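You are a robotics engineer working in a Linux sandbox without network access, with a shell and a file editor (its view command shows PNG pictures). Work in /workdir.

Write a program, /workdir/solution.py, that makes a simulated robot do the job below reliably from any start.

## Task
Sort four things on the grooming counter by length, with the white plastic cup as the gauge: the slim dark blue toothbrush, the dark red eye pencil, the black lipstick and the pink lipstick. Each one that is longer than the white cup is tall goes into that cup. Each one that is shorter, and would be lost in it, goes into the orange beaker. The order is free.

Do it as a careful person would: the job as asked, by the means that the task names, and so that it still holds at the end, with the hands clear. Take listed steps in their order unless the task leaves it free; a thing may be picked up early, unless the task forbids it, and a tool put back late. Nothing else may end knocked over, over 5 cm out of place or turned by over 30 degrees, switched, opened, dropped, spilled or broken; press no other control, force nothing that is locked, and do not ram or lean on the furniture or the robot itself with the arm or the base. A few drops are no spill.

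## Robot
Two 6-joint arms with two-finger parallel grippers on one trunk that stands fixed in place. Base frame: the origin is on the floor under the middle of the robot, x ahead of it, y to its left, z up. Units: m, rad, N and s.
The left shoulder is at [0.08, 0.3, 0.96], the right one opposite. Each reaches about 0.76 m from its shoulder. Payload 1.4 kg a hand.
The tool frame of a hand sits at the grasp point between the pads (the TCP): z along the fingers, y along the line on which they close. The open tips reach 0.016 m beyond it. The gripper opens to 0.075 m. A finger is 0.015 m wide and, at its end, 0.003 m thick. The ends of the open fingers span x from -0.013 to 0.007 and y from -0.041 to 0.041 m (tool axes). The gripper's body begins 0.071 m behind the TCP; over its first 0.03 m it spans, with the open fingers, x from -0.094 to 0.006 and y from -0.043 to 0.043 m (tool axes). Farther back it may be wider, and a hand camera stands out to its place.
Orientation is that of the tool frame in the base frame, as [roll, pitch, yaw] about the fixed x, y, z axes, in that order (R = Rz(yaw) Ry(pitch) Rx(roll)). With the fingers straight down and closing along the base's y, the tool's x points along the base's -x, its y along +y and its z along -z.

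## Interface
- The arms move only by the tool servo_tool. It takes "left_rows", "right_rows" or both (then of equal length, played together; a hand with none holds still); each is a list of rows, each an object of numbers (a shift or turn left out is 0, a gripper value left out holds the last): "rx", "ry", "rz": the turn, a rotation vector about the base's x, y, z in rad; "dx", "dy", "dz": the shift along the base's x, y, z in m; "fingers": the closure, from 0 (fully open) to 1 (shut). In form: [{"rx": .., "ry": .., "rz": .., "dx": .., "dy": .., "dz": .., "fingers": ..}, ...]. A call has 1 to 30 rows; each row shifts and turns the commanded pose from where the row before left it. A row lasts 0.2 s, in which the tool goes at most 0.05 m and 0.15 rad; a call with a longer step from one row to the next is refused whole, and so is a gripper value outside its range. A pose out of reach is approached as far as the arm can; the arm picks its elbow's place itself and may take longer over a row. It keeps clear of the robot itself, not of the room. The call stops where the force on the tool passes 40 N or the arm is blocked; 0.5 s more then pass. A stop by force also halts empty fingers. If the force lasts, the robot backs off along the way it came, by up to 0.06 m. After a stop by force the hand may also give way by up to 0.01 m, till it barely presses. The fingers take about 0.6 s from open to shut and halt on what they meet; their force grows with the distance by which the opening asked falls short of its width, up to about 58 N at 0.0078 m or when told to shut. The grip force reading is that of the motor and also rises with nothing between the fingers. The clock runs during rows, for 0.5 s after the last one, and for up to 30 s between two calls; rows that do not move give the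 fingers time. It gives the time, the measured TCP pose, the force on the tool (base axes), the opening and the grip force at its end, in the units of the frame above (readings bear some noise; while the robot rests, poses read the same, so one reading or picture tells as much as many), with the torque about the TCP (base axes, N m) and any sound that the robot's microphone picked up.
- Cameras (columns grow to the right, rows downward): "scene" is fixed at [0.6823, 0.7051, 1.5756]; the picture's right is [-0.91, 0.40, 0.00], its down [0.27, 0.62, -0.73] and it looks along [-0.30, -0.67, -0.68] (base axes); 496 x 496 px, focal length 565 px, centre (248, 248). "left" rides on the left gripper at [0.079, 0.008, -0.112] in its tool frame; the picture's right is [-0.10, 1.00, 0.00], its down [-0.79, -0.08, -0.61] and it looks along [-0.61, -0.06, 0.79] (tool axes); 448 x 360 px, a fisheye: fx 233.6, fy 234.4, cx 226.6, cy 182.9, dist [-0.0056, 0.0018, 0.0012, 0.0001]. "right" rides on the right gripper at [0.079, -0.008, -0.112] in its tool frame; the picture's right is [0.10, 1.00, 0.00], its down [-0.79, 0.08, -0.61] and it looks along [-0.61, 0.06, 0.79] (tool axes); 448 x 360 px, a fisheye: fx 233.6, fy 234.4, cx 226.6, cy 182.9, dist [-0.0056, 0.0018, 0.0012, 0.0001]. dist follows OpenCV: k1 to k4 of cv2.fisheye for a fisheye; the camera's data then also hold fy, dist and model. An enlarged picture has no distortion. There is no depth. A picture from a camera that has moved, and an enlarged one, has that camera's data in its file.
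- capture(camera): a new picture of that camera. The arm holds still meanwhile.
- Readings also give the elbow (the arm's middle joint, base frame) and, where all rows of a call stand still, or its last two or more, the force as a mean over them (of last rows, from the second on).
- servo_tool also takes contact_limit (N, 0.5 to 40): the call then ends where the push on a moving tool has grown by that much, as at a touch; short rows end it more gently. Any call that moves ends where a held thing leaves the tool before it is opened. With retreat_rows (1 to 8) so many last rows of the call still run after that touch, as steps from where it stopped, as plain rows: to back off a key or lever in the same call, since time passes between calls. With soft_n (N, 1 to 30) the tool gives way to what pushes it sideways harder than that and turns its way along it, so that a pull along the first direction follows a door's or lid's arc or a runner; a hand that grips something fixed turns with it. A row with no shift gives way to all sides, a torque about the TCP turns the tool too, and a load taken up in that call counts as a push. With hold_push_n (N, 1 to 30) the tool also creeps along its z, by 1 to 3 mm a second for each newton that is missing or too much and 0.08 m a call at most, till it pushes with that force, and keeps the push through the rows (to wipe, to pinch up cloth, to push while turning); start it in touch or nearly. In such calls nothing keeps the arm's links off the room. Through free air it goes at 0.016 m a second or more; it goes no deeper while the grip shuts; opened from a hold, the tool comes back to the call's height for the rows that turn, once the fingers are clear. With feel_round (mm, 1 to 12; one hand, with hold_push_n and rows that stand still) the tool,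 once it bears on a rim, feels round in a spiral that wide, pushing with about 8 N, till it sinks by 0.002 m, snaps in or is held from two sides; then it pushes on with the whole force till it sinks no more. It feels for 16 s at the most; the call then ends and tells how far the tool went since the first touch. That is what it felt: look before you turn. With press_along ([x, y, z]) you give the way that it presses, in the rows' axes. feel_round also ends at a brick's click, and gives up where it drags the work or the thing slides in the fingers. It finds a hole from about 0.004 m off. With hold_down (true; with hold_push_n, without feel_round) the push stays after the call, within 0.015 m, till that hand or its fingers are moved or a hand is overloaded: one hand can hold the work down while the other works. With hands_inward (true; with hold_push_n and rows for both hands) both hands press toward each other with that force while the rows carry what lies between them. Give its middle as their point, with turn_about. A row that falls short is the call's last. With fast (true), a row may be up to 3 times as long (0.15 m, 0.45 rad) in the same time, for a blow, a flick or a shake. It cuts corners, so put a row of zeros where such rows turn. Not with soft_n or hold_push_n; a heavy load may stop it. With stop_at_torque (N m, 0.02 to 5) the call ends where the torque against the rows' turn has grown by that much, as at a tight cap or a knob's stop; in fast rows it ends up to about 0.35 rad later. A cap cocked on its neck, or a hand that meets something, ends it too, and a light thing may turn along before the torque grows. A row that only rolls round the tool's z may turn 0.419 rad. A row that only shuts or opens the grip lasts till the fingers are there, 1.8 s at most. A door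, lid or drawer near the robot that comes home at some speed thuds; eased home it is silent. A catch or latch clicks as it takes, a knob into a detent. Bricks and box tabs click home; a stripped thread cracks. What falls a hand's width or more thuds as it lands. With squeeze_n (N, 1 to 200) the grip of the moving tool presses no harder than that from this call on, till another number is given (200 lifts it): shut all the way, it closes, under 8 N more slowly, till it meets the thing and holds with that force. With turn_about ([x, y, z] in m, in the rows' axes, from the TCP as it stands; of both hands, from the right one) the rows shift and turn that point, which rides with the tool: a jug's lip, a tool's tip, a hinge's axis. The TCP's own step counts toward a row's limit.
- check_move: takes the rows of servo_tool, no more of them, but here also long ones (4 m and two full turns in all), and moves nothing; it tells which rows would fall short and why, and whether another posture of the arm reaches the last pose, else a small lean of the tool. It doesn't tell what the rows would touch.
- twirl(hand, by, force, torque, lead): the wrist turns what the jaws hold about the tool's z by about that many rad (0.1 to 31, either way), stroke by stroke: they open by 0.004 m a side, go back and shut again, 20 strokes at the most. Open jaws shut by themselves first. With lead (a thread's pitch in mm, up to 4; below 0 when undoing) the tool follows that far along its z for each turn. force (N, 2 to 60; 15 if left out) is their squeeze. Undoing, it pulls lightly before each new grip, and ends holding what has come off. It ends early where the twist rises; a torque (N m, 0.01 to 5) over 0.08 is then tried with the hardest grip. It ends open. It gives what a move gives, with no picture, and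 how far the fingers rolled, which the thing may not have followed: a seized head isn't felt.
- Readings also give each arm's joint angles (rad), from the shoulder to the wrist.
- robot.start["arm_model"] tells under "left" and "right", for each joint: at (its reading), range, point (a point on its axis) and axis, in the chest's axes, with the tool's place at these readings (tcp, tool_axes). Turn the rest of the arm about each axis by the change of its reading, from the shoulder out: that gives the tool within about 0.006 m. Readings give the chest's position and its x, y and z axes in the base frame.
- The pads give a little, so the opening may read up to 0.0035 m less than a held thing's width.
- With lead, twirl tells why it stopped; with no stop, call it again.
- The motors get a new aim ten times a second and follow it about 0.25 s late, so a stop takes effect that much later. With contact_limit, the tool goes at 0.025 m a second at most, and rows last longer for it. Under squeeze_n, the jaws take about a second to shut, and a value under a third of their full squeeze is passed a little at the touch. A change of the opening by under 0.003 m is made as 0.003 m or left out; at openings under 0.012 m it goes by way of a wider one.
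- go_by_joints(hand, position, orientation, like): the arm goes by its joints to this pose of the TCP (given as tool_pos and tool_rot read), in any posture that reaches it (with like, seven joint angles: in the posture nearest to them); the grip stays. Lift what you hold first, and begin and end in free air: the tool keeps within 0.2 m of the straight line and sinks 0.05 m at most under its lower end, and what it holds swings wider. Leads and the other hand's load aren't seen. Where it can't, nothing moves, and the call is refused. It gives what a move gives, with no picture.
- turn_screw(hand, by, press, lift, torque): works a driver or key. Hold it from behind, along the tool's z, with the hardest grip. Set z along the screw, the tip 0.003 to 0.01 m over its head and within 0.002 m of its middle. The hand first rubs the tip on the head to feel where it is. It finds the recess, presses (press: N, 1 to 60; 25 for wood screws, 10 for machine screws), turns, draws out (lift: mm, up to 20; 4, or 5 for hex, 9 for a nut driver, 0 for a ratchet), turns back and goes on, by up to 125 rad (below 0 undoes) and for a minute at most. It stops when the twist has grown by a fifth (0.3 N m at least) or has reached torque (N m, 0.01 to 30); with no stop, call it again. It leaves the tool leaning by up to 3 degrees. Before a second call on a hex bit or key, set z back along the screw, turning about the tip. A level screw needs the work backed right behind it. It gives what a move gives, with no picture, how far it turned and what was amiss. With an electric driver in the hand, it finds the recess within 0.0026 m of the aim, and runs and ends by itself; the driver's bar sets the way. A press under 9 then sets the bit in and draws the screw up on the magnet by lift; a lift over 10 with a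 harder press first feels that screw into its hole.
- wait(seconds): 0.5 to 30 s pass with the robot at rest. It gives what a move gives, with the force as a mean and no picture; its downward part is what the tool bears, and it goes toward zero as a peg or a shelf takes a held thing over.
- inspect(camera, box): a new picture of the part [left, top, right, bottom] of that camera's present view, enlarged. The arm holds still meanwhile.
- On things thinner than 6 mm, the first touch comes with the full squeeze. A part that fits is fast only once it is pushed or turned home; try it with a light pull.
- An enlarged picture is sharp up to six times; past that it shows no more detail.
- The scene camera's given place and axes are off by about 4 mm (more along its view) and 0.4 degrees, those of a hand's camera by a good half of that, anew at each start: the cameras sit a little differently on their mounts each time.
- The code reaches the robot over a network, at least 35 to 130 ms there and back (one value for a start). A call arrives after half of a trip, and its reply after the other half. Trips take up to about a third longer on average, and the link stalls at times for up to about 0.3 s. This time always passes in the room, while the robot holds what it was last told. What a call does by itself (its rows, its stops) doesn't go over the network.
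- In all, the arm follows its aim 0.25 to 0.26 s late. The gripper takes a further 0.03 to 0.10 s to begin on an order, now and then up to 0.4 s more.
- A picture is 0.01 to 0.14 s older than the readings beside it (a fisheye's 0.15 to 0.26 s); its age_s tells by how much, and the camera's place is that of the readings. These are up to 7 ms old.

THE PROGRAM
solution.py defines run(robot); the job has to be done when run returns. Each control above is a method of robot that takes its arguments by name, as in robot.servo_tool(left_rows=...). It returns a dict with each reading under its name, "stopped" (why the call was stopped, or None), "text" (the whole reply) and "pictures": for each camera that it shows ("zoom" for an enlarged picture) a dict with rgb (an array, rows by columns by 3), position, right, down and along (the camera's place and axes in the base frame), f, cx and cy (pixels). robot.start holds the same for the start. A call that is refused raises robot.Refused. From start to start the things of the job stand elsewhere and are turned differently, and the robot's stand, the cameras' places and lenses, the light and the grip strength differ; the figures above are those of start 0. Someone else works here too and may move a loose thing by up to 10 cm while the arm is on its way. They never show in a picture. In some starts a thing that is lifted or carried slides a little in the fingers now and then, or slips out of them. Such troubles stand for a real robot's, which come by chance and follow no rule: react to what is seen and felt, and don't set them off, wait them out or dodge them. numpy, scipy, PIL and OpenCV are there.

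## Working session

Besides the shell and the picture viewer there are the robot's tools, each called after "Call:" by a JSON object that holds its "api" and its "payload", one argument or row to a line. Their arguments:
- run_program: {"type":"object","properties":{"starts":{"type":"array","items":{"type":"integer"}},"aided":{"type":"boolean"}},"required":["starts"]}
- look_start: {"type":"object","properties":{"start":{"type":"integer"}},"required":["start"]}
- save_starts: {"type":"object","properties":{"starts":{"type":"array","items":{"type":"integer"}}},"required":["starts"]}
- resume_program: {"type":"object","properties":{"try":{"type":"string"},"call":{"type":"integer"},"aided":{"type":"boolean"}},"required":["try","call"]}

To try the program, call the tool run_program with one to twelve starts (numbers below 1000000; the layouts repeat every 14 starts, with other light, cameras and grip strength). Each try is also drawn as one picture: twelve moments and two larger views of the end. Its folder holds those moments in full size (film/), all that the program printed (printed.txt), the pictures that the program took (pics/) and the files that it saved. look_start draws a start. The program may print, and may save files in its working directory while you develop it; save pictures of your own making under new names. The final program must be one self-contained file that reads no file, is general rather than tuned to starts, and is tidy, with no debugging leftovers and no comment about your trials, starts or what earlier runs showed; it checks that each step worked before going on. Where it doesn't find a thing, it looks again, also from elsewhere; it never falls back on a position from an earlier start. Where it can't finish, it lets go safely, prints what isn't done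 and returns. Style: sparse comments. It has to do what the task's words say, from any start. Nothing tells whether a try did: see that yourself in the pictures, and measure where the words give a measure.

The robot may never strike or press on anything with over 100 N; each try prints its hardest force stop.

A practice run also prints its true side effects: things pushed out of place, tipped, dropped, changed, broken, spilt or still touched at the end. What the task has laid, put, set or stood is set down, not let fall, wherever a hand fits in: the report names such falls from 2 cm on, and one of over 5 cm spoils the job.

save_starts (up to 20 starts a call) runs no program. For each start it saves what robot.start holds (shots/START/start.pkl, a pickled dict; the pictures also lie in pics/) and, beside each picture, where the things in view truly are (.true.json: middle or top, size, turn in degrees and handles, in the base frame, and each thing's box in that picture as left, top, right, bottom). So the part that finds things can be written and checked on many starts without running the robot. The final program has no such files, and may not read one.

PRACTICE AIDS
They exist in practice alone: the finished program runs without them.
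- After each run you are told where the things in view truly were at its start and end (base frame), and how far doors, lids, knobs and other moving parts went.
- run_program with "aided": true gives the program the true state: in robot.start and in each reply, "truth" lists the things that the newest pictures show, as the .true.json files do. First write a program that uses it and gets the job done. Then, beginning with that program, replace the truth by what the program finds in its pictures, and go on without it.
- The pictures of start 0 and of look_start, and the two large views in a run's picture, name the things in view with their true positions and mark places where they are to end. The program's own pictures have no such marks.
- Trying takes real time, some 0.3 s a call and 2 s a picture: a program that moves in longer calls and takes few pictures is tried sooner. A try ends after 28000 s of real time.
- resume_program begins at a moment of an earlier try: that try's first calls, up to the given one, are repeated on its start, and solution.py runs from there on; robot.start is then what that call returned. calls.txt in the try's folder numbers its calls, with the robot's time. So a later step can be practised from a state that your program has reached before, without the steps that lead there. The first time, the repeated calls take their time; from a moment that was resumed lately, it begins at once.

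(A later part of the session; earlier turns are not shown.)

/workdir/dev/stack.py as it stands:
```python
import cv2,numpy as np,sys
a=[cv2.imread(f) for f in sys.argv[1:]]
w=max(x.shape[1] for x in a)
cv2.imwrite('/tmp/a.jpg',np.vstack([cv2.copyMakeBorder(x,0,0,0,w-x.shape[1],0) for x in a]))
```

View /tmp/a.jpg

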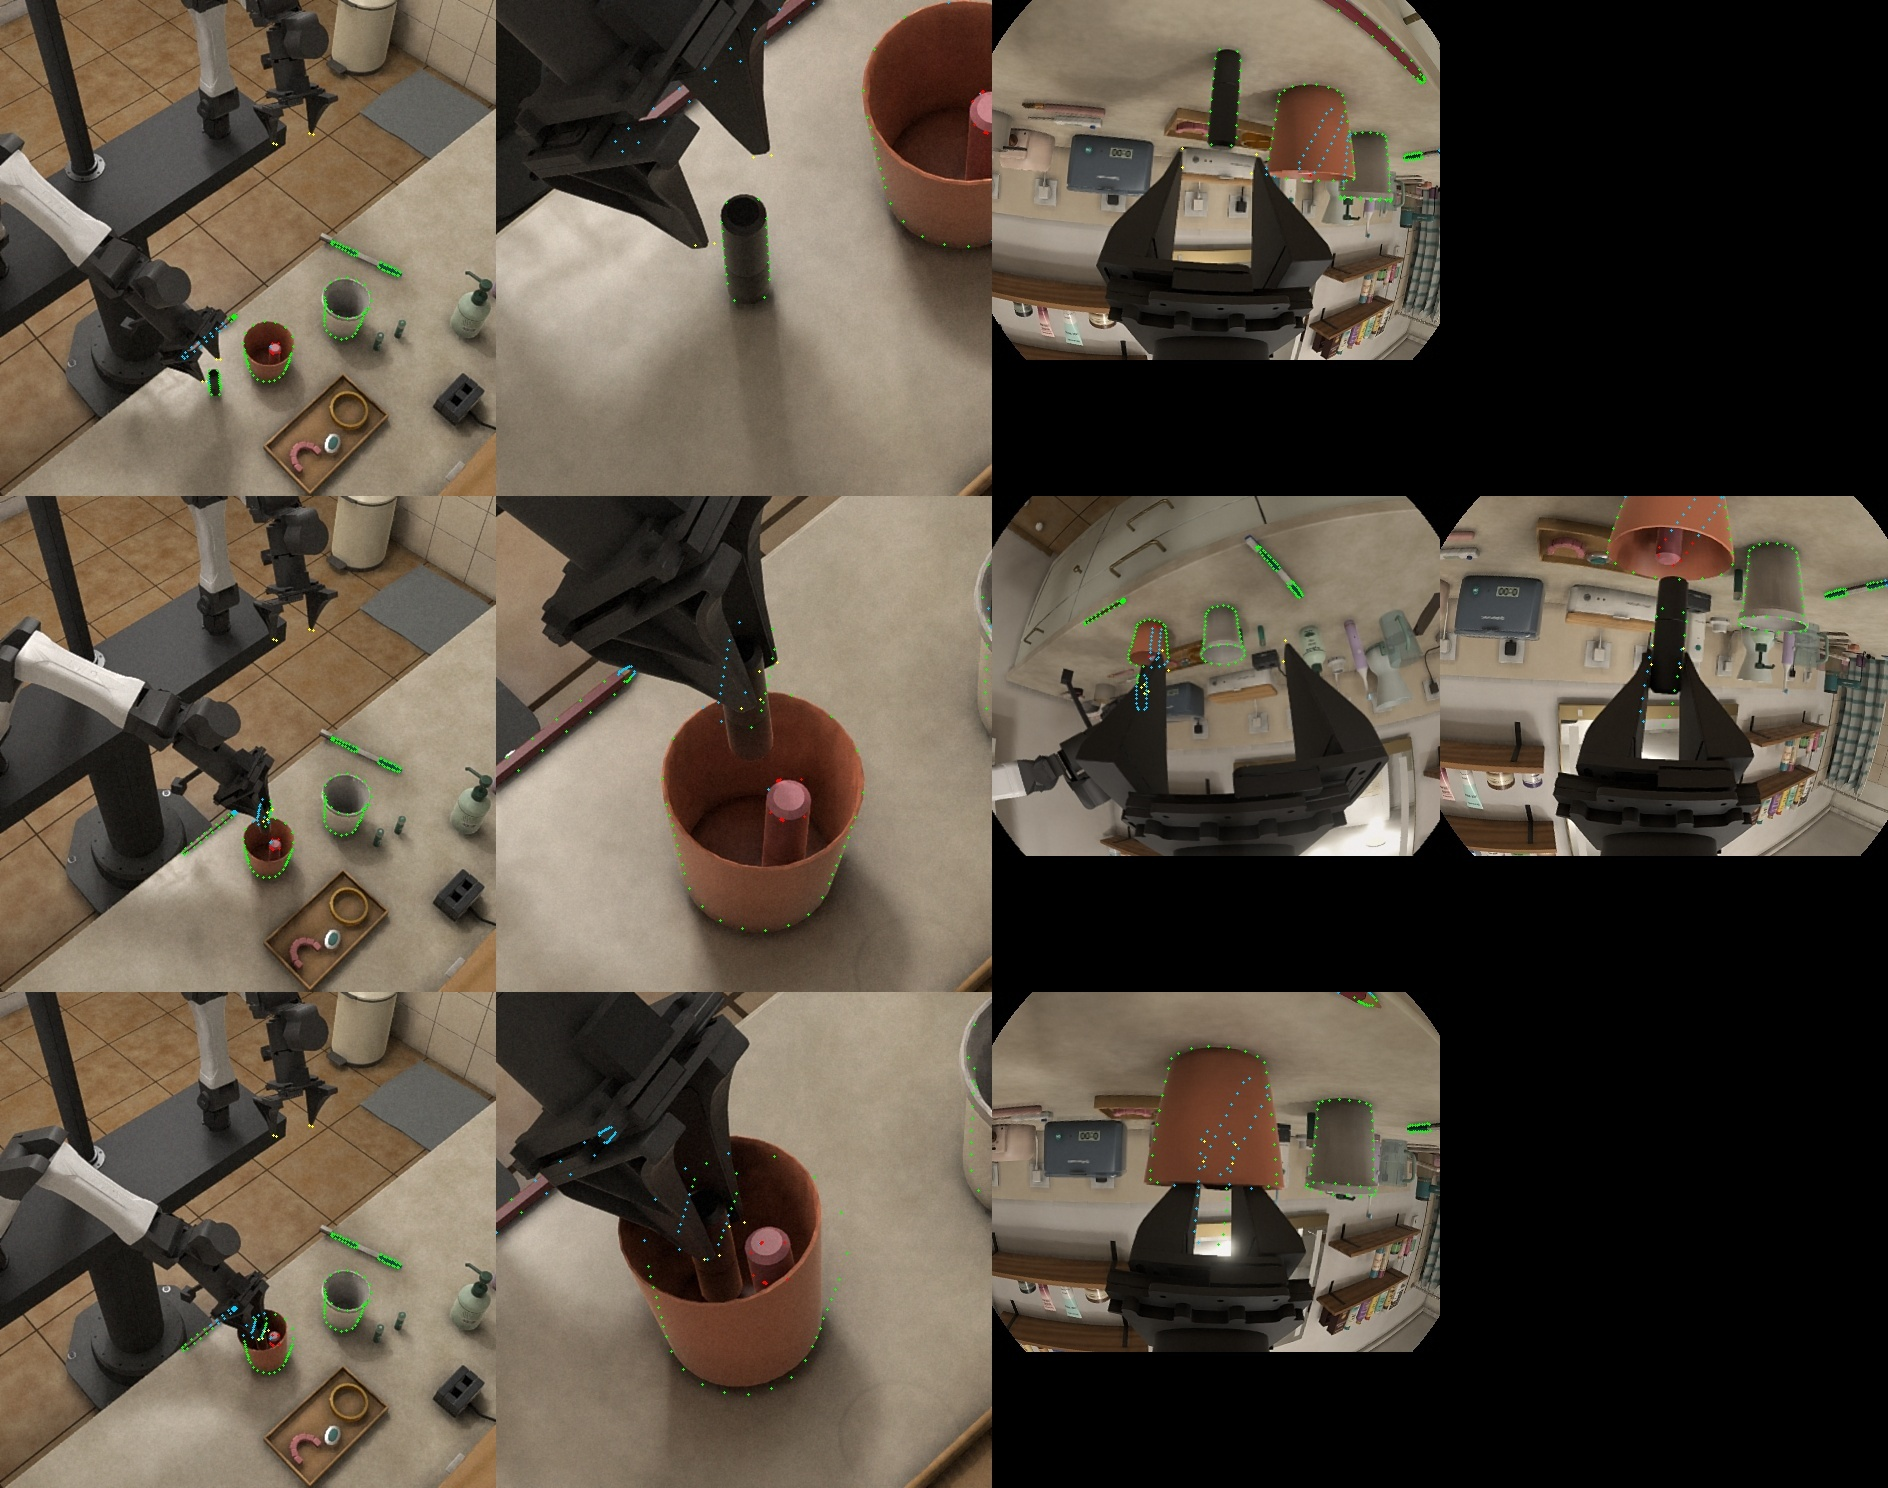

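```bash
cd /workdir/runs; for s in 7 9; do echo "== $s"; grep -v glide 008_start$s/trace.txt | grep -v "^\[[0-9 s]*\] look[0-9]* [0-9.]*s $" | cut -c1-210 | head -62; done
```

```text
== 7
[7 12s] look1 4.0s whi@[624 143 899] el90 az-124 x1.02 sc0.56; ora@[575 -50 891] el90 az-52 x1.02 sc0.89; pin@[491  52 886] el90 az-180 x1.01 sc0.86; bla@[ 564 -138  886] el90 az150 x1.00 sc0.79; eye@[472 -72 8
[7 12s] edge [464.3 -12.4]
[7 12s] PLAN 2.6s pink lipstick right D c=0.9 a=52 spin=2 s=63 drop=3 lean=-3
[18 34s]   shut w=19.7 f=19.1 [486.3  49.8 912.5]
[18 34s] PICK True
[18 34s]   insertion c=0.9 drop=2 lean=-1 foot=[14.4  5.3]
[23 40s] look4 1.2s pin<rig>@[558 -54 992] el84 az33 x1.00 sc0.93 inhand a=53 s=62 y=-0.0 w=19.7
[23 40s]   insertion c=0.9 drop=2 lean=-0 foot=[14.3  5.7]
[27 44s] look5 0.7s pin<rig>@[571 -55 959] el83 az35 x1.00 sc0.86 inhand a=55 s=62 y=1.0 w=19.7
[31 49s] look6 0.7s pin<rig>@[584 -47 906] el60 az31 x1.01 sc0.39 inhand a=82 s=45 y=2.1 w=19.7
[31 49s] LOWER True
[33 54s] INSERT True
[39 60s] look7 1.3s pin<ora>@[587 -48 892] el88 az43 x1.01 sc0.76
[39 60s] PLAN 1.6s black lipstick right D c=2.4 a=40 spin=-9 s=58 drop=12 lean=3
[50 79s]   shut w=20.6 f=19.0 [ 559.2 -138.7  910. ]
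[50 79s] PICK True
[50 79s]   insertion c=1.6 drop=4 lean=4 foot=[-12.9  -4.9]
[55 83s] look10 1.0s bla<rig>@[555 -71 991] el89 az113 x1.01 sc0.89 inhand a=40 s=58 y=0.4 w=20.6
[55 83s]   insertion c=2.0 drop=5 lean=5 foot=[-13.5  -6. ]
[59 89s] look11 0.7s bla<rig>@[568 -61 980] el60 az32 x1.02 sc0.54 inhand a=66 s=31 y=0.9 w=20.5
[63 93s] look12 0.7s bla<rig>@[589 -54 966] el67 az20 x1.02 sc0.58 inhand a=58 s=-20 y=-5.1 w=20.5
[64 98s] LOWER False
[68 98s] look13 1.0s bla<rig>@[ 583  -58 1064] el66 az21 x1.02 sc0.55 inhand a=61 s=-25 y=-1.8 w=20.5
[68 98s]   insertion c=49.4 drop=9 lean=19 foot=[-16.4  -9.2]
[68 98s]   insertion c=38.2 drop=35 lean=15 foot=[-16.2  21.3]
[68 98s] INSERT False
[68 98s]   laying c=3.7 [ 542.4 -141.8  865.9]
[72 105s] look14 0.7s bla<rig>@[ 549 -142  969] el81 az15 x1.02 sc0.71 inhand a=58 s=-24 y=-1.4 w=20.5
[72 105s]   laying c=2.9 [ 545.  -141.   865.9]
[75 114s] REPLY stopped in row 14 (right hand): the arm was blocked; the commanded pos None []
[79 128s] SET_DOWN True
[86 135s] look15 1.3s bla@[ 575 -130  887] el90 az152 x1.02 sc0.76
[86 135s] PLAN 2.0s black lipstick right D c=2.8 a=41 spin=47 s=56 drop=13 lean=4
[102 162s]   shut w=19.8 f=19.0 [ 569.9 -132.3  898.1]
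[102 162s] PICK True
[102 162s]   insertion c=3.6 drop=14 lean=6 foot=[-14.9  -1.9]
[110 173s] look18 1.4s bla<rig>@[555 -38 981] el80 az-161 x1.02 sc0.90 inhand a=38 s=46 y=-0.6 w=18.5
[110 173s]   insertion c=3.6 drop=15 lean=7 foot=[-16.   -5.1]
[117 182s] look19 1.3s bla<rig>@[563 -44 979] el85 az-160 x1.02 sc0.86 inhand a=39 s=46 y=0.3 w=18.5
[117 182s]   insertion c=4.0 drop=16 lean=9 foot=[-17.3  -4.9]
[123 189s] look20 0.9s bla<rig>@[568 -43 972] el51 az29 x1.03 sc0.63 inhand a=78 s=28 y=0.4 w=18.5
[128 195s] look21 0.8s bla<rig>@[571 -48 934] el51 az27 x1.04 sc0.40 inhand a=68 s=16 y=2.4 w=18.5
[131 203s] LOWER False
[135 203s] look22 1.5s bla<rig>@[ 581  -40 1044] el78 az2 x1.04 sc0.60 inhand a=56 s=-8 y=-1.1 w=18.5
[135 203s]   insertion c=35.0 drop=16 lean=10 foot=[-18.2  -8.7]
[135 203s]   insertion c=31.7 drop=18 lean=19 foot=[-23.4   7.4]
[135 203s] INSERT False
[135 203s]   laying c=2.5 [ 568.1 -143.3  865.9]
[139 212s] look23 1.0s bla<rig>@[ 559 -153  892] el44 az71 x1.04 sc0.89 inhand a=92 s=40 y=0.2 w=18.5
[139 212s]   laying c=9.3 [ 573.9 -138.2  892.5]
[145 220s] look24 1.1s bla<rig>@[ 572 -137  908] el31 az60 x1.05 sc0.84 inhand a=115 s=31 y=-0.3 w=18.5
[145 220s]   laying c=13.6 [ 569.3 -150.9  893.2]
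[149 230s] SET_DOWN True
[155 237s] look25 1.2s bla@[ 581 -195  860] el0 az-101 x1.04 sc0.67
[155 237s] PLAN 1.7s black lipstick right D c=4.5 a=60 spin=3 s=58 drop=16 lean=4
[170 268s]   shut w=20.9 f=18.6 [ 570.8 -218.   869.2]
[170 268s] PICK True
[170 268s]   insertion c=3.4 drop=15 lean=7 foot=[-12.8  -7.3]
[177 282s] look28 1.4s bla<rig>@[574 -64 995] el71 az39 x1.03 sc0.79 inhand a=59 s=59 y=1.0 w=20.9
[177 282s]   insertion c=4.1 drop=16 lean=10 foot=[-16.   -8.6]
[182 289s] look29 1.0s bla<rig>@[571 -59 993] el51 az28 x1.03 sc0.62 inhand a=83 s=31 y=-0.5 w=20.9
[188 296s] look30 1.0s bla<rig>@[568 -51 945] el56 az34 x1.04 sc0.36 inhand a=81 s=25 y=1.4 w=20.9
== 9
[7 11s] look1 4.3s whi@[620  62 898] el90 az-125 x1.01 sc0.62; ora@[ 562 -168  891] el90 az-76 x1.02 sc0.91; pin@[485 -61 887] el90 az104 x1.01 sc0.85; bla@[ 555 -252  886] el90 az143 x0.99 sc0.77; eye@[ 465 -1
[7 11s] edge [463.1   6.4]
[7 11s] PLAN 1.8s pink lipstick right D c=1.3 a=48 spin=28 s=58 drop=3 lean=-2
[18 33s]   shut w=21.1 f=16.5 [484.9 -63.2 907.5]
[18 33s] PICK True
[18 33s]   insertion c=1.2 drop=2 lean=-1 foot=[14.8  2.4]
[23 40s] look4 1.0s pin<rig>@[ 564 -165  991] el83 az6 x1.00 sc0.92 inhand a=49 s=57 y=-0.0 w=21.1
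[23 40s]   insertion c=1.2 drop=2 lean=0 foot=[14.6  3.5]
[27 45s] look5 0.7s pin<rig>@[ 565 -165  958] el86 az9 x1.00 sc0.81 inhand a=48 s=58 y=-0.1 w=20.7
[31 50s] look6 0.6s pin<rig>@[ 572 -163  900] el60 az12 x1.00 sc0.59 inhand a=78 s=47 y=-0.2 w=20.7
[31 50s] LOWER True
[33 55s] INSERT True
[39 61s] look7 1.5s pin<ora>@[ 577 -159  892] el85 az-102 x1.00 sc0.77
[39 61s] PLAN 1.3s black lipstick right D c=3.6 a=39 spin=53 s=63 drop=18 lean=-2
[50 82s]   shut w=20.7 f=15.8 [ 555.9 -254.5  914.2]
[50 82s] PICK True
[50 82s]   insertion c=1.7 drop=10 lean=3 foot=[-13.7  -5.2]
[55 88s] look10 1.1s bla<rig>@[ 553 -179  992] el87 az150 x1.01 sc0.83 inhand a=39 s=61 y=0.8 w=20.7
[55 88s]   insertion c=1.5 drop=5 lean=5 foot=[-14.8  -5.6]
[59 93s] look11 0.7s bla<rig>@[ 562 -177  990] el53 az23 x1.01 sc0.58 inhand a=70 s=29 y=1.2 w=20.7
[63 97s] look12 0.8s bla<rig>@[ 557 -174  929] el64 az18 x1.01 sc0.49 inhand a=59 s=27 y=-3.9 w=20.7
[64 103s] LOWER False
[68 103s] look13 1.0s bla<rig>@[ 565 -175 1014] el65 az24 x1.02 sc0.62 inhand a=58 s=33 y=1.2 w=20.7
[68 103s]   insertion c=25.7 drop=5 lean=6 foot=[-16.2  -3.9]
[68 103s]   insertion c=13.3 drop=40 lean=10 foot=[-15.4   1.2]
[73 107s] look14 1.1s bla<rig>@[ 575 -159  990] el79 az3 x1.03 sc0.64 inhand a=57 s=36 y=0.1 w=20.7
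[73 107s]   insertion c=11.3 drop=36 lean=13 foot=[-18.7  -4.2]
[73 107s]   insertion c=11.5 drop=37 lean=10 foot=[-16.8  -3.2]
[79 117s] look15 0.7s bla<rig>@[ 557 -168 1002] el77 az8 x1.03 sc0.67 inhand a=53 s=-26 y=-0.6 w=20.7
[83 121s] look16 0.7s bla<rig>@[ 567 -165  993] el79 az12 x1.03 sc0.74 inhand a=55 s=-33 y=0.9 w=20.7
[84 126s] LOWER False
[88 126s] look17 1.0s bla<rig>@[ 584 -155 1054] el74 az17 x1.04 sc0.69 inhand a=54 s=-31 y=-0.9 w=20.7
[88 126s]   insertion c=41.1 drop=32 lean=12 foot=[-20.4  -9. ]
[88 126s]   insertion c=39.4 drop=39 lean=18 foot=[-23.4  13.5]
[88 126s] INSERT False
[88 126s]   laying c=2.0 [ 545.8 -264.6  865.9]
[94 137s] look18 1.3s ora@[ 546 -253  892] el90 az-55 x1.04 sc0.70; pin?<ora>@[ 558 -247  893] el85 az-101 x1.00 sc0.12; bla<rig>@[ 558 -241  973] el51 az70 x1.04 sc0.12 inhand a=94 s=-27 y=0.3 w=20.7
[94 137s]   laying c=15.8 [ 572.1 -333.4  865.7]
[100 147s] look19 1.4s ora@[ 564 -326  892] el90 az-32 x1.04 sc0.52; pin?<ora>@[ 577 -321  893] el85 az-101 x1.00 sc0.37; bla<rig>@[ 591 -317  959] el45 az57 x1.05 sc0.44 inhand a=104 s=-11 y=-3.0 w=21.1
[100 147s]   laying c=16.2 [ 499.7 -239.2  865.9]
[106 157s] look20 1.4s ora@[ 509 -257  892] el90 az148 x1.04 sc0.84; pin?<ora>@[ 521 -255  893] el85 az-100 x1.00 sc0.36; bla<rig>@[ 508 -231  937] el44 az63 x1.05 sc0.51 inhand a=100 s=12 y=2.1 w=20.7
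[106 157s]   laying c=15.3 [ 582.2 -305.6  866. ]
[112 167s] look21 1.0s ora@[ 567 -302  892] el90 az-21 x1.04 sc0.56; pin?<ora>@[ 579 -299  893] el85 az-101 x1.00 sc0.05; bla<rig>@[ 592 -301  936] el43 az58 x1.06 sc0.44 inhand a=102 s=15 y=-1.1 w=21.1
[112 167s]   laying c=16.5 [ 505.5 -233.2  866.1]
[115 178s] REPLY stopped in row 10 (right hand): the arm was blocked (hand on something None []
[119 180s] look22 1.4s ora@[ 530 -246  891] el90 az-46 x1.04 sc0.86; pin?<ora>@[ 540 -245  893] el85 az-101 x1.00 sc0.15; bla<rig>@[ 513 -215  968] el56 az88 x1.06 sc0.59 inhand a=97 s=28 y=-0.8 w=21.1
[119 180s] SET_DOWN False
[128 194s] look23 1.9s bla!@[ 513 -215  968] el56 az88 x1.06 sc0.02
[133 204s] look24 1.4s bla@[600 331 860] el-0 az60 x1.06 sc0.62
[135 213s] LOOK_FROM_ELSEWHERE None
[135 213s] PLAN 9.7s black lipstick left R c=4.1 a=123 spin=-4 s=23 to=[509.5 284.1] turn=-53
[139 230s] look25 0.9s bla!@[600 331 860] el-0 az60 x1.06 sc0.00
[139 230s] PICK False
[147 243s] look26 1.9s bla!@[600 331 860] el-0 az60 x1.06 sc0.00
[151 252s] look27 1.4s bla!@[600 331 860] el-0 az60 x1.06 sc0.00
[152 259s] LOOK_FROM_ELSEWHERE None
[156 266s] look28 1.3s bla@[457 136 860] el0 az-91 x1.06 sc0.56
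[157 274s] LOOK_FROM_ELSEWHERE None
[157 274s] PLAN 10.7s black lipstick right Rs c=4.2 a=135 spin=3 s=22 to=[521.9 106.5] turn=-47
[162 292s] PICK False
[170 306s] look30 1.8s bla!@[457 136 860] el0 az-90 x1.07 sc0.18
[174 312s] look31 1.4s bla@[ 620 -635  860] el-0 az98 x1.07 sc0.58
```

```bash
cd /workdir/runs; for s in 5 12; do echo "== $s"; grep -v glide 008_start$s/trace.txt | grep -v "^\[[0-9 s]*\] look[0-9]* [0-9.]*s $" | grep -v "insertion c\|laying c" | cut -c1-190 | head -70; done
```

```text
== 5
[7 12s] look1 5.0s whi@[690  72 898] el90 az62 x1.01 sc0.53; ora@[619 -34 890] el90 az43 x1.01 sc0.89; pin@[545 -20 886] el90 az-105 x1.00 sc0.86; bla@[ 614 -210  886] el90 az171 x0.99 sc0.8
[7 12s] edge [464.5   9.4]
[7 12s] PLAN 2.3s pink lipstick right D c=1.1 a=50 spin=-17 s=60 drop=3 lean=-3
[18 35s]   shut w=20.3 f=20.0 [539.  -18.2 910.2]
[18 35s] PICK True
[23 39s] look4 1.1s pin<rig>@[597 -37 988] el87 az-163 x0.99 sc0.90 inhand a=50 s=59 y=-0.7 w=20.3
[27 44s] look5 0.7s pin<rig>@[610 -32 961] el87 az-171 x0.99 sc0.85 inhand a=51 s=60 y=-0.1 w=20.3
[31 48s] look6 0.7s pin?<rig>@[632 -25 894] el89 az128 x0.99 sc0.02 inhand a=51 s=60 y=0.3 w=20.3
[31 48s] LOWER True
[33 54s] INSERT True
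[39 60s] look7 1.9s pin<ora>@[632 -33 893] el73 az88 x1.00 sc0.75
[39 60s] PLAN 0.9s black lipstick right D c=4.9 a=59 spin=30 s=60 drop=19 lean=-2
[50 79s]   shut w=19.1 f=19.8 [ 610.  -211.8  909.8]
[50 79s] PICK True
[55 85s] look10 1.1s bla<rig>@[611 -29 988] el80 az-14 x0.99 sc0.73 inhand a=61 s=58 y=-0.2 w=19.1
[60 90s] look11 1.4s bla<rig>@[607 -25 984] el79 az8 x0.99 sc0.65 inhand a=70 s=52 y=0.1 w=19.1
[65 96s] look12 1.2s bla<rig>@[610 -17 984] el79 az44 x1.00 sc0.79 inhand a=64 s=57 y=0.3 w=19.1
[71 105s] look13 0.7s bla<rig>@[607 -28 970] el26 az33 x1.00 sc0.67 inhand a=117 s=39 y=0.2 w=18.7
[75 109s] look14 0.7s bla<rig>@[587 -57 925] el-1 az35 x1.00 sc0.00 inhand a=144 s=60 y=-1.7 w=18.7
[76 114s] LOWER False
[80 114s] look15 1.0s bla<rig>@[614 -20 987] el73 az36 x1.00 sc0.88 inhand a=70 s=56 y=0.7 w=18.7
[84 119s] look16 0.6s bla<rig>@[610 -30 973] el32 az42 x1.00 sc0.67 inhand a=113 s=40 y=-0.3 w=18.7
[88 123s] look17 0.9s bla<rig>@[592 -56 932] el9 az41 x1.00 sc0.62 inhand a=139 s=52 y=-1.9 w=18.7
[89 128s] LOWER False
[93 128s] look18 0.9s bla<rig>@[ 600  -39 1013] el5 az42 x1.00 sc0.26 inhand a=140 s=52 y=-1.2 w=18.7
[93 128s] INSERT False
[97 135s] look19 0.7s bla<rig>@[ 606 -215  915] el-2 az41 x1.00 sc0.61 inhand a=139 s=52 y=-3.1 w=18.7
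[103 154s] SET_DOWN True
[109 160s] look20 1.7s bla@[ 603 -213  860] el0 az-135 x1.00 sc0.53
[109 160s] PLAN 6.4s black lipstick right Rs c=1.7 a=118 spin=-2 s=27 to=[ 547.8 -302.1] turn=21
[122 189s]   shut w=20.7 f=18.9 [ 593.  -221.   866.8]
[122 189s] PICK True
[126 194s] look23 0.9s bla<rig>@[ 542 -310  901] el1 az-116 x1.00 sc0.83 inhand a=-61 s=49 y=0.3 w=20.7
[130 204s] SET_DOWN True
[136 210s] look24 2.0s bla@[ 546 -303  860] el-0 az63 x1.01 sc0.71
[136 210s] PLAN 2.9s black lipstick right Ds c=5.1 a=60 spin=1 s=60 drop=20 lean=1
[141 226s] look25 1.0s bla@[ 552 -307  860] el-0 az-105 x1.03 sc0.46
[146 256s] REPLY stopped in row 30 (right hand): the force on the tool passed its limit None []
[146 256s] PICK False
[148 259s] REPLY stopped in row 4 (right hand): the force on the tool passed its limit  None []
[154 267s] look26 1.3s bla@[ 570 -300  860] el-0 az62 x1.02 sc0.72
[154 267s] PLAN 1.7s black lipstick right Ds c=4.4 a=64 spin=-1 s=60 drop=17 lean=7
[163 304s] REPLY stopped in row 30 (right hand): the arm was blocked (hand on something None []
[163 304s] PICK False
[165 306s] REPLY stopped in row 3 (right hand): the force on the tool passed its limit  None []
[171 314s] look28 1.3s bla@[ 572 -297  860] el-0 az-113 x1.02 sc0.69
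[171 314s] PLAN 1.1s eye pencil right D c=3.6 a=111 spin=-4 s=105 drop=9 lean=22
[183 335s]   shut w=7.0 f=16.9 [ 543.4 -147.2  866.9]
[183 335s] PICK True
[189 344s] look31 1.9s bla@[ 587 -294  887] el90 az-17 x1.02 sc0.34; eye<rig>@[ 701   78 1039] el81 az-9 x1.05 sc0.76 inhand a=109 s=106 y=-0.7 w=7.0
[195 353s] look32 1.3s eye<rig>@[ 700   76 1002] el75 az14 x1.05 sc0.84; too?@[556 255 856] el0 az153 x1.04 sc0.00 inhand a=109 s=106 y=-1.1 w=7.0
[199 358s] look33 1.2s eye<rig>@[699  81 920] el64 az21 x1.05 sc0.60; too?@[556 255 856] el0 az153 x1.04 sc0.00 inhand a=111 s=109 y=2.0 w=7.0
[199 358s] LOWER True
[201 364s] INSERT True
[207 372s] look34 2.8s eye<whi>@[706  80 915] el61 az13 x1.05 sc0.82
[207 372s] PLAN 5.5s toothbrush left Rs c=2.2 a=110 spin=2 s=75 to=[531.7 351.6] turn=-29
[219 399s]   shut w=9.0 f=30.3 [536.4 260.5 869. ]
[219 399s] PICK True
[223 404s] look37 1.1s too<lef>@[526 354 899] el1 az125 x1.03 sc0.75 inhand a=-70 s=118 y=0.5 w=9.0
[227 414s] SET_DOWN True
[233 420s] look38 2.3s too@[533 353 859] el0 az126 x1.03 sc0.67
[233 420s] PLAN 1.8s toothbrush left D c=2.9 a=73 spin=-1 s=123 drop=2 lean=-15
[246 450s]   shut w=9.4 f=26.4 [512.8 379.5 870.5]
[246 450s] PICK True
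[252 464s] look41 1.0s too<lef>@[ 624   75 1037] el56 az158 x1.03 sc0.79 inhand a=74 s=130 y=0.6 w=9.4
[256 469s] look42 0.6s too<lef>@[ 637   83 1013] el58 az149 x1.03 sc0.69 inhand a=75 s=130 y=1.3 w=9.4
[260 474s] look43 0.9s too<lef>@[670  83 943] el67 az140 x1.04 sc0.31 inhand a=74 s=132 y=1.7 w=9.4
[260 474s] LOWER True
[262 479s] INSERT True
[268 488s] look44 2.3s too<whi>@[660  68 948] el65 az-128 x1.04 sc0.53
== 12
[7 11s] look1 4.8s whi@[595 132 898] el90 az-27 x1.01 sc0.57; ora@[533 -84 890] el90 az-43 x1.01 sc0.91; pin@[478   5 887] el90 az124 x1.01 sc0.85; bla@[ 547 -184  885] el90 az180 x0.98 sc0.
[7 11s] edge [444.6   5.7]
[7 11s] PLAN 2.2s pink lipstick right D c=0.9 a=51 spin=5 s=61 drop=2 lean=-3
[18 35s]   shut w=19.8 f=16.4 [477.6   0.9 909.8]
[18 35s] PICK True
[23 40s] look4 0.9s pin<rig>@[ 519 -101  987] el89 az158 x1.00 sc0.92 inhand a=51 s=59 y=0.6 w=19.8
[27 45s] look5 0.9s pin<rig>@[527 -98 959] el88 az-154 x1.00 sc0.90 inhand a=52 s=59 y=0.3 w=19.8
[31 50s] look6 0.7s pin<rig>@[548 -81 907] el61 az29 x1.00 sc0.35 inhand a=81 s=43 y=-1.3 w=19.8
[31 50s] LOWER True
[33 55s] INSERT True
[39 61s] look7 1.9s pin<ora>@[550 -78 892] el88 az143 x1.00 sc0.79
[39 61s] PLAN 2.1s black lipstick right D c=2.2 a=33 spin=28 s=58 drop=9 lean=-0
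[50 82s]   shut w=19.8 f=16.4 [ 545.2 -188.4  907. ]
[50 82s] PICK True
[55 87s] look10 0.8s bla<rig>@[524 -92 989] el83 az151 x1.00 sc0.90 inhand a=33 s=54 y=0.5 w=19.8
[59 91s] look11 1.0s bla<rig>@[528 -87 973] el56 az55 x1.01 sc0.61 inhand a=64 s=34 y=0.8 w=19.8
[63 96s] look12 0.7s bla<rig>@[554 -71 970] el60 az51 x1.02 sc0.61 inhand a=57 s=-33 y=-3.0 w=19.8
[64 101s] LOWER False
[68 101s] look13 1.1s bla<rig>@[ 545  -67 1062] el64 az53 x1.02 sc0.70 inhand a=58 s=-27 y=-2.1 w=19.8
[68 101s] INSERT False
[72 108s] look14 0.9s bla<rig>@[ 540 -199  963] el77 az36 x1.02 sc0.56 inhand a=62 s=-23 y=-1.5 w=19.8
[78 127s] SET_DOWN True
[84 134s] look15 1.6s bla@[ 554 -186  860] el0 az-139 x1.02 sc0.65
[84 134s] PLAN 3.9s black lipstick right Rs c=2.3 a=115 spin=2 s=24 to=[ 513.6 -361.3] turn=9
[96 158s]   shut w=20.7 f=16.7 [ 545.4 -197.6  868.4]
[96 158s] PICK True
[100 163s] look18 0.9s bla<rig>@[ 511 -368  902] el2 az-130 x1.01 sc0.86 inhand a=-63 s=51 y=0.2 w=20.7
[104 172s] SET_DOWN True
[110 179s] look19 2.2s bla@[ 515 -361  860] el0 az50 x1.01 sc0.87
[110 179s] PLAN 3.3s black lipstick right Ds c=4.0 a=68 spin=-3 s=63 drop=14 lean=10
[115 196s] PICK False
[123 212s] look21 2.0s bla@[ 514 -362  860] el0 az50 x1.01 sc0.86
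[123 212s] PLAN 2.6s black lipstick right Ds c=3.9 a=60 spin=-0 s=60 drop=16 lean=7
[136 242s]   shut w=20.9 f=17.2 [ 500.9 -380.7  870. ]
[136 242s] PICK True
[142 256s] look24 1.4s bla<rig>@[533 -86 982] el-73 az-148 x1.02 sc0.74 inhand a=-120 s=13 y=0.9 w=20.9
[146 261s] look25 0.7s bla<rig>@[509 -97 985] el-7 az-157 x1.03 sc0.62 inhand a=-51 s=16 y=0.9 w=20.9
[150 265s] look26 1.0s bla<rig>@[ 507 -102  929] el6 az-157 x1.03 sc0.05 inhand a=-34 s=22 y=-0.5 w=20.9
[151 270s] LOWER False
[155 270s] look27 0.8s bla<rig>@[ 526  -91 1024] el10 az-158 x1.03 sc0.23 inhand a=-36 s=28 y=-3.0 w=20.9
[155 270s] INSERT False
[160 285s] look28 1.1s ora@[ 541 -158  891] el90 az-43 x1.02 sc0.51; pin?<ora>@[ 553 -146  893] el88 az179 x1.00 sc0.00; bla<rig>@[ 506 -369  906] el57 az49 x1.04 sc0.48 inhand a=-41 s=54 y=
[164 290s] look29 0.8s bla<rig>@[ 519 -367  936] el62 az46 x1.04 sc0.68 inhand a=-41 s=47 y=0.5 w=20.9
[168 300s] SET_DOWN True
[175 312s] look30 1.7s bla@[ 533 -339  860] el0 az53 x1.03 sc0.86
[175 312s] PLAN 1.2s eye pencil right D c=5.2 a=108 spin=3 s=98 drop=12 lean=21
[187 337s]   shut w=6.9 f=41.0 [463.7 -90.6 867.2]
[187 337s] PICK True
[193 347s] look33 1.6s eye<rig>@[ 622  128 1029] el63 az27 x1.00 sc0.80 inhand a=109 s=97 y=0.8 w=6.9
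[197 352s] look34 1.1s eye<rig>@[615 129 990] el63 az27 x1.00 sc0.78 inhand a=109 s=98 y=0.5 w=6.9
[201 357s] look35 1.2s eye<rig>@[606 135 926] el63 az34 x1.00 sc0.65 inhand a=109 s=95 y=1.3 w=6.9
[201 357s] LOWER True
[203 362s] INSERT True
[209 371s] look36 2.7s eye<whi>@[612 135 915] el59 az33 x1.01 sc0.67
[209 371s] PLAN 5.1s toothbrush left Rs c=1.3 a=103 spin=-2 s=88 to=[509.2 231.1] turn=77
[222 398s]   shut w=9.0 f=35.7 [498.6 247.3 864.5]
[222 398s] PICK True
[227 407s] look39 1.0s too<lef>@[503 230 903] el4 az-128 x1.03 sc0.84 inhand a=-73 s=101 y=0.6 w=9.0
[231 417s] SET_DOWN True
[237 425s] look40 2.1s too@[510 234 863] el0 az-127 x1.03 sc0.61
[237 425s] PLAN 1.6s toothbrush left D c=2.7 a=81 spin=1 s=122 drop=2 lean=-5
[250 454s]   shut w=9.9 f=16.6 [490.1 209.3 866.2]
[250 454s] PICK True
[256 466s] look43 1.3s ora@[ 534 -159  891] el90 az-72 x1.03 sc0.41; pin?<ora>@[ 547 -150  892] el88 az-173 x1.00 sc0.00; too<lef>@[ 602   82 1055] el68 az-81 x1.03 sc0.79 inhand a=81 s=125 
[260 472s] look44 1.0s too<lef>@[ 596   92 1019] el66 az-84 x1.03 sc0.81 inhand a=81 s=125 y=1.7 w=9.9
[264 477s] look45 0.7s too<lef>@[580 114 945] el65 az-117 x1.03 sc0.51 inhand a=81 s=125 y=2.0 w=9.9
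[264 477s] LOWER True
[266 482s] INSERT True
[267 487s] REPLY None thud, thud []
[272 489s] look46 1.6s too!<whi>@[580 114 945] el65 az-117 x1.03 sc0.00
```

```bash
cd /workdir/runs; grep -A22 "^\[136 210s\] PLAN" 008_start5/trace.txt | cut -c1-200; echo; grep -A8 "^\[110 179s\] PLAN" 008_start12/trace.txt | cut -c1-200; echo;  grep -A32 "^\[250 454s\] PICK" 008_start12/trace.txt | cut -c1-250; cd ..; python dev/stack.py runs/008_start12/look44.jpg runs/008_start12/look45.jpg runs/008_start12/look46.jpg
```

```text
[136 210s] PLAN 2.9s black lipstick right Ds c=5.1 a=60 spin=1 s=60 drop=20 lean=1
[138 226s]   glide r [ 526 -340  950] err [-1.  -0.8  0.6]  F [-2.6, 0.9, 1.2]
[141 226s] look25 1.0s bla@[ 552 -307  860] el-0 az-105 x1.03 sc0.46
[146 256s] REPLY stopped in row 30 (right hand): the force on the tool passed its limit None []
[146 256s]   glide r [ 561 -275  914] err [-36.7 -11.8 -41.2] STOPPED stopped in row 30 (right hand): the force on the tool passed its limit at 48 N (the readings are from after the stop); the command
[146 256s] PICK False
[148 259s] REPLY stopped in row 4 (right hand): the force on the tool passed its limit  None []
[148 259s]   glide r [ 525 -273  955] err [  7.8 -11.5 -81.1] STOPPED stopped in row 4 (right hand): the force on the tool passed its limit at 40 N (the readings are from after the stop); the commande
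[149 265s]   glide r [ 350 -240 1100] err [-2.  -0.8  0. ]  F [2.0, 0.2, 2.3]
[154 267s] look26 1.3s bla@[ 570 -300  860] el-0 az62 x1.02 sc0.72
[154 267s] PLAN 1.7s black lipstick right Ds c=4.4 a=64 spin=-1 s=60 drop=17 lean=7
[156 280s]   glide r [ 551 -336  952] err [-2.9  0.3  1.3]  F [-6.0, 1.8, -1.0]
[159 280s] look27 1.2s 
[163 304s] REPLY stopped in row 30 (right hand): the arm was blocked (hand on something None []
[163 304s]   glide r [ 584 -273  915] err [-78.   -8.3 -48. ] STOPPED stopped in row 30 (right hand): the arm was blocked (hand on something outside); the commanded pose is now the measured one F [7.3
[163 304s] PICK False
[165 306s] REPLY stopped in row 3 (right hand): the force on the tool passed its limit  None []
[165 306s]   glide r [ 510 -283  952] err [ -2.5   1.2 -84. ] STOPPED stopped in row 3 (right hand): the force on the tool passed its limit at 40 N (the readings are from after the stop); the commande
[166 312s]   glide r [ 350 -240 1100] err [-1.3 -2.3  0.4]  F [-0.3, -0.1, -2.4]
[171 314s] look28 1.3s bla@[ 572 -297  860] el-0 az-113 x1.02 sc0.69
[171 314s] PLAN 1.1s eye pencil right D c=3.6 a=111 spin=-4 s=105 drop=9 lean=22
[172 321s]   glide r [ 540 -156  950] err [-1.1 -2.6  0.5]  F [-2.7, -0.6, -0.1]
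[175 321s] look29 0.5s 

[110 179s] PLAN 3.3s black lipstick right Ds c=4.0 a=68 spin=-3 s=63 drop=14 lean=10
[112 196s]   glide r [ 490 -394  953] err [ 0.  -0.5  2.2]  F [-4.3, 2.2, 0.2]
[115 196s] look20 0.6s 
[115 196s] PICK False
[117 201s]   glide r [ 484 -405 1038] err [10.7 -2.8  1. ]  F [-4.9, 2.3, -2.1]
[119 212s]   glide r [ 350 -240 1100] err [-0.  -0.1  1.6]  F [0.0, -0.1, -2.0]
[123 212s] look21 2.0s bla@[ 514 -362  860] el0 az50 x1.01 sc0.86
[123 212s] PLAN 2.6s black lipstick right Ds c=3.9 a=60 spin=-0 s=60 drop=16 lean=7
[125 228s]   glide r [ 487 -394  950] err [ 0.5 -0.8  0.3]  F [0.6, -0.5, 2.3]

[250 454s] PICK True
[250 454s]   insertion c=2.4 drop=2 lean=-6 foot=[-2.5 19.1]
[252 466s]   glide l [ 594   74 1087] err [-0.8 -2.2 -1.2]  F [-6.5, 2.5, -1.3]
[256 466s] look43 1.3s ora@[ 534 -159  891] el90 az-72 x1.03 sc0.41; pin?<ora>@[ 547 -150  892] el88 az-173 x1.00 sc0.00; too<lef>@[ 602   82 1055] el68 az-81 x1.03 sc0.79 inhand a=81 s=125 y=1.6 w=9.9
[256 466s]   insertion c=2.5 drop=2 lean=-4 foot=[-1.1 18.7]
[257 472s]   glide l [ 587   83 1052] err [ 0.1 -1.6 -3.5]  F [5.1, -2.6, 1.1]
[260 472s] look44 1.0s too<lef>@[ 596   92 1019] el66 az-84 x1.03 sc0.81 inhand a=81 s=125 y=1.7 w=9.9
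[261 477s]   glide l [563 107 972] err [-1.4 -0.3 -1.2]  F [0.3, -0.9, 2.4]
[264 477s] look45 0.7s too<lef>@[580 114 945] el65 az-117 x1.03 sc0.51 inhand a=81 s=125 y=2.0 w=9.9
[264 477s] LOWER True
[266 482s]   glide l [ 528  116 1023] err [-0.1  2.5 -1.4]  F [4.1, -1.2, -0.6]
[266 482s] INSERT True
[267 487s] REPLY None thud, thud []
[267 487s]   glide l [ 350  240 1100] err [-1.4 -0.8  3.5]  F [1.5, -2.2, 3.0]
[272 489s] look46 1.6s too!<whi>@[580 114 945] el65 az-117 x1.03 sc0.00
[273 498s]   glide l [ 543   82 1050] err [-2.5 -1.   1.1]  F [-4.3, 1.7, -3.4]
[276 498s] look47 1.9s too!<whi>@[580 114 945] el65 az-117 x1.03 sc0.00
[277 506s]   glide l [ 350  240 1100] err [-1.4 -0.3 -1.2]  F [0.9, -2.1, 0.7]
[277 506s] LOOK_FROM_ELSEWHERE None
[278 514s]   glide r [ 535   35 1020] err [ 0.2 -1.4 -0.7]  F [-5.0, -2.9, -1.3]
[281 514s] look48 1.8s too!<whi>@[580 114 945] el65 az-117 x1.03 sc0.00
[283 524s]   glide r [ 350 -240 1100] err [ 0.9 -0.9 -2.3]  F [-2.7, -0.2, -2.6]
[283 524s] LOOK_FROM_ELSEWHERE None
[285 532s]   glide r [ 566   48 1020] err [ 2.3 -0.2  2.3]  F [-10.3, -7.7, -4.3]
[288 532s] look49 1.5s too!<whi>@[580 114 945] el65 az-117 x1.03 sc0.00
[290 543s]   glide r [ 350 -240 1100] err [ 1.7 -0.4  1.3]  F [1.9, 1.3, 2.0]
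[290 543s] LOOK_FROM_ELSEWHERE None
[292 552s]   glide r [ 519  124 1026] err [ 1.4 -0.6  2.6]  F [-5.1, -5.2, -3.3]
[295 552s] look50 2.0s too!<whi>@[580 114 945] el65 az-117 x1.03 sc0.00
[297 564s]   glide r [ 350 -240 1100] err [0.7 0.6 2.9]  F [0.7, 0.3, -1.5]
[297 564s] LOOK_FROM_ELSEWHERE None
[297 564s] PLAN 2.9s black lipstick right Ds c=4.5 a=60 spin=-0 s=60 drop=17 lean=4
[299 578s]   glide r [ 508 -374  950] err [ 1.4 -2.6  2.1]  F [-4.3, 2.6, -0.4]
```

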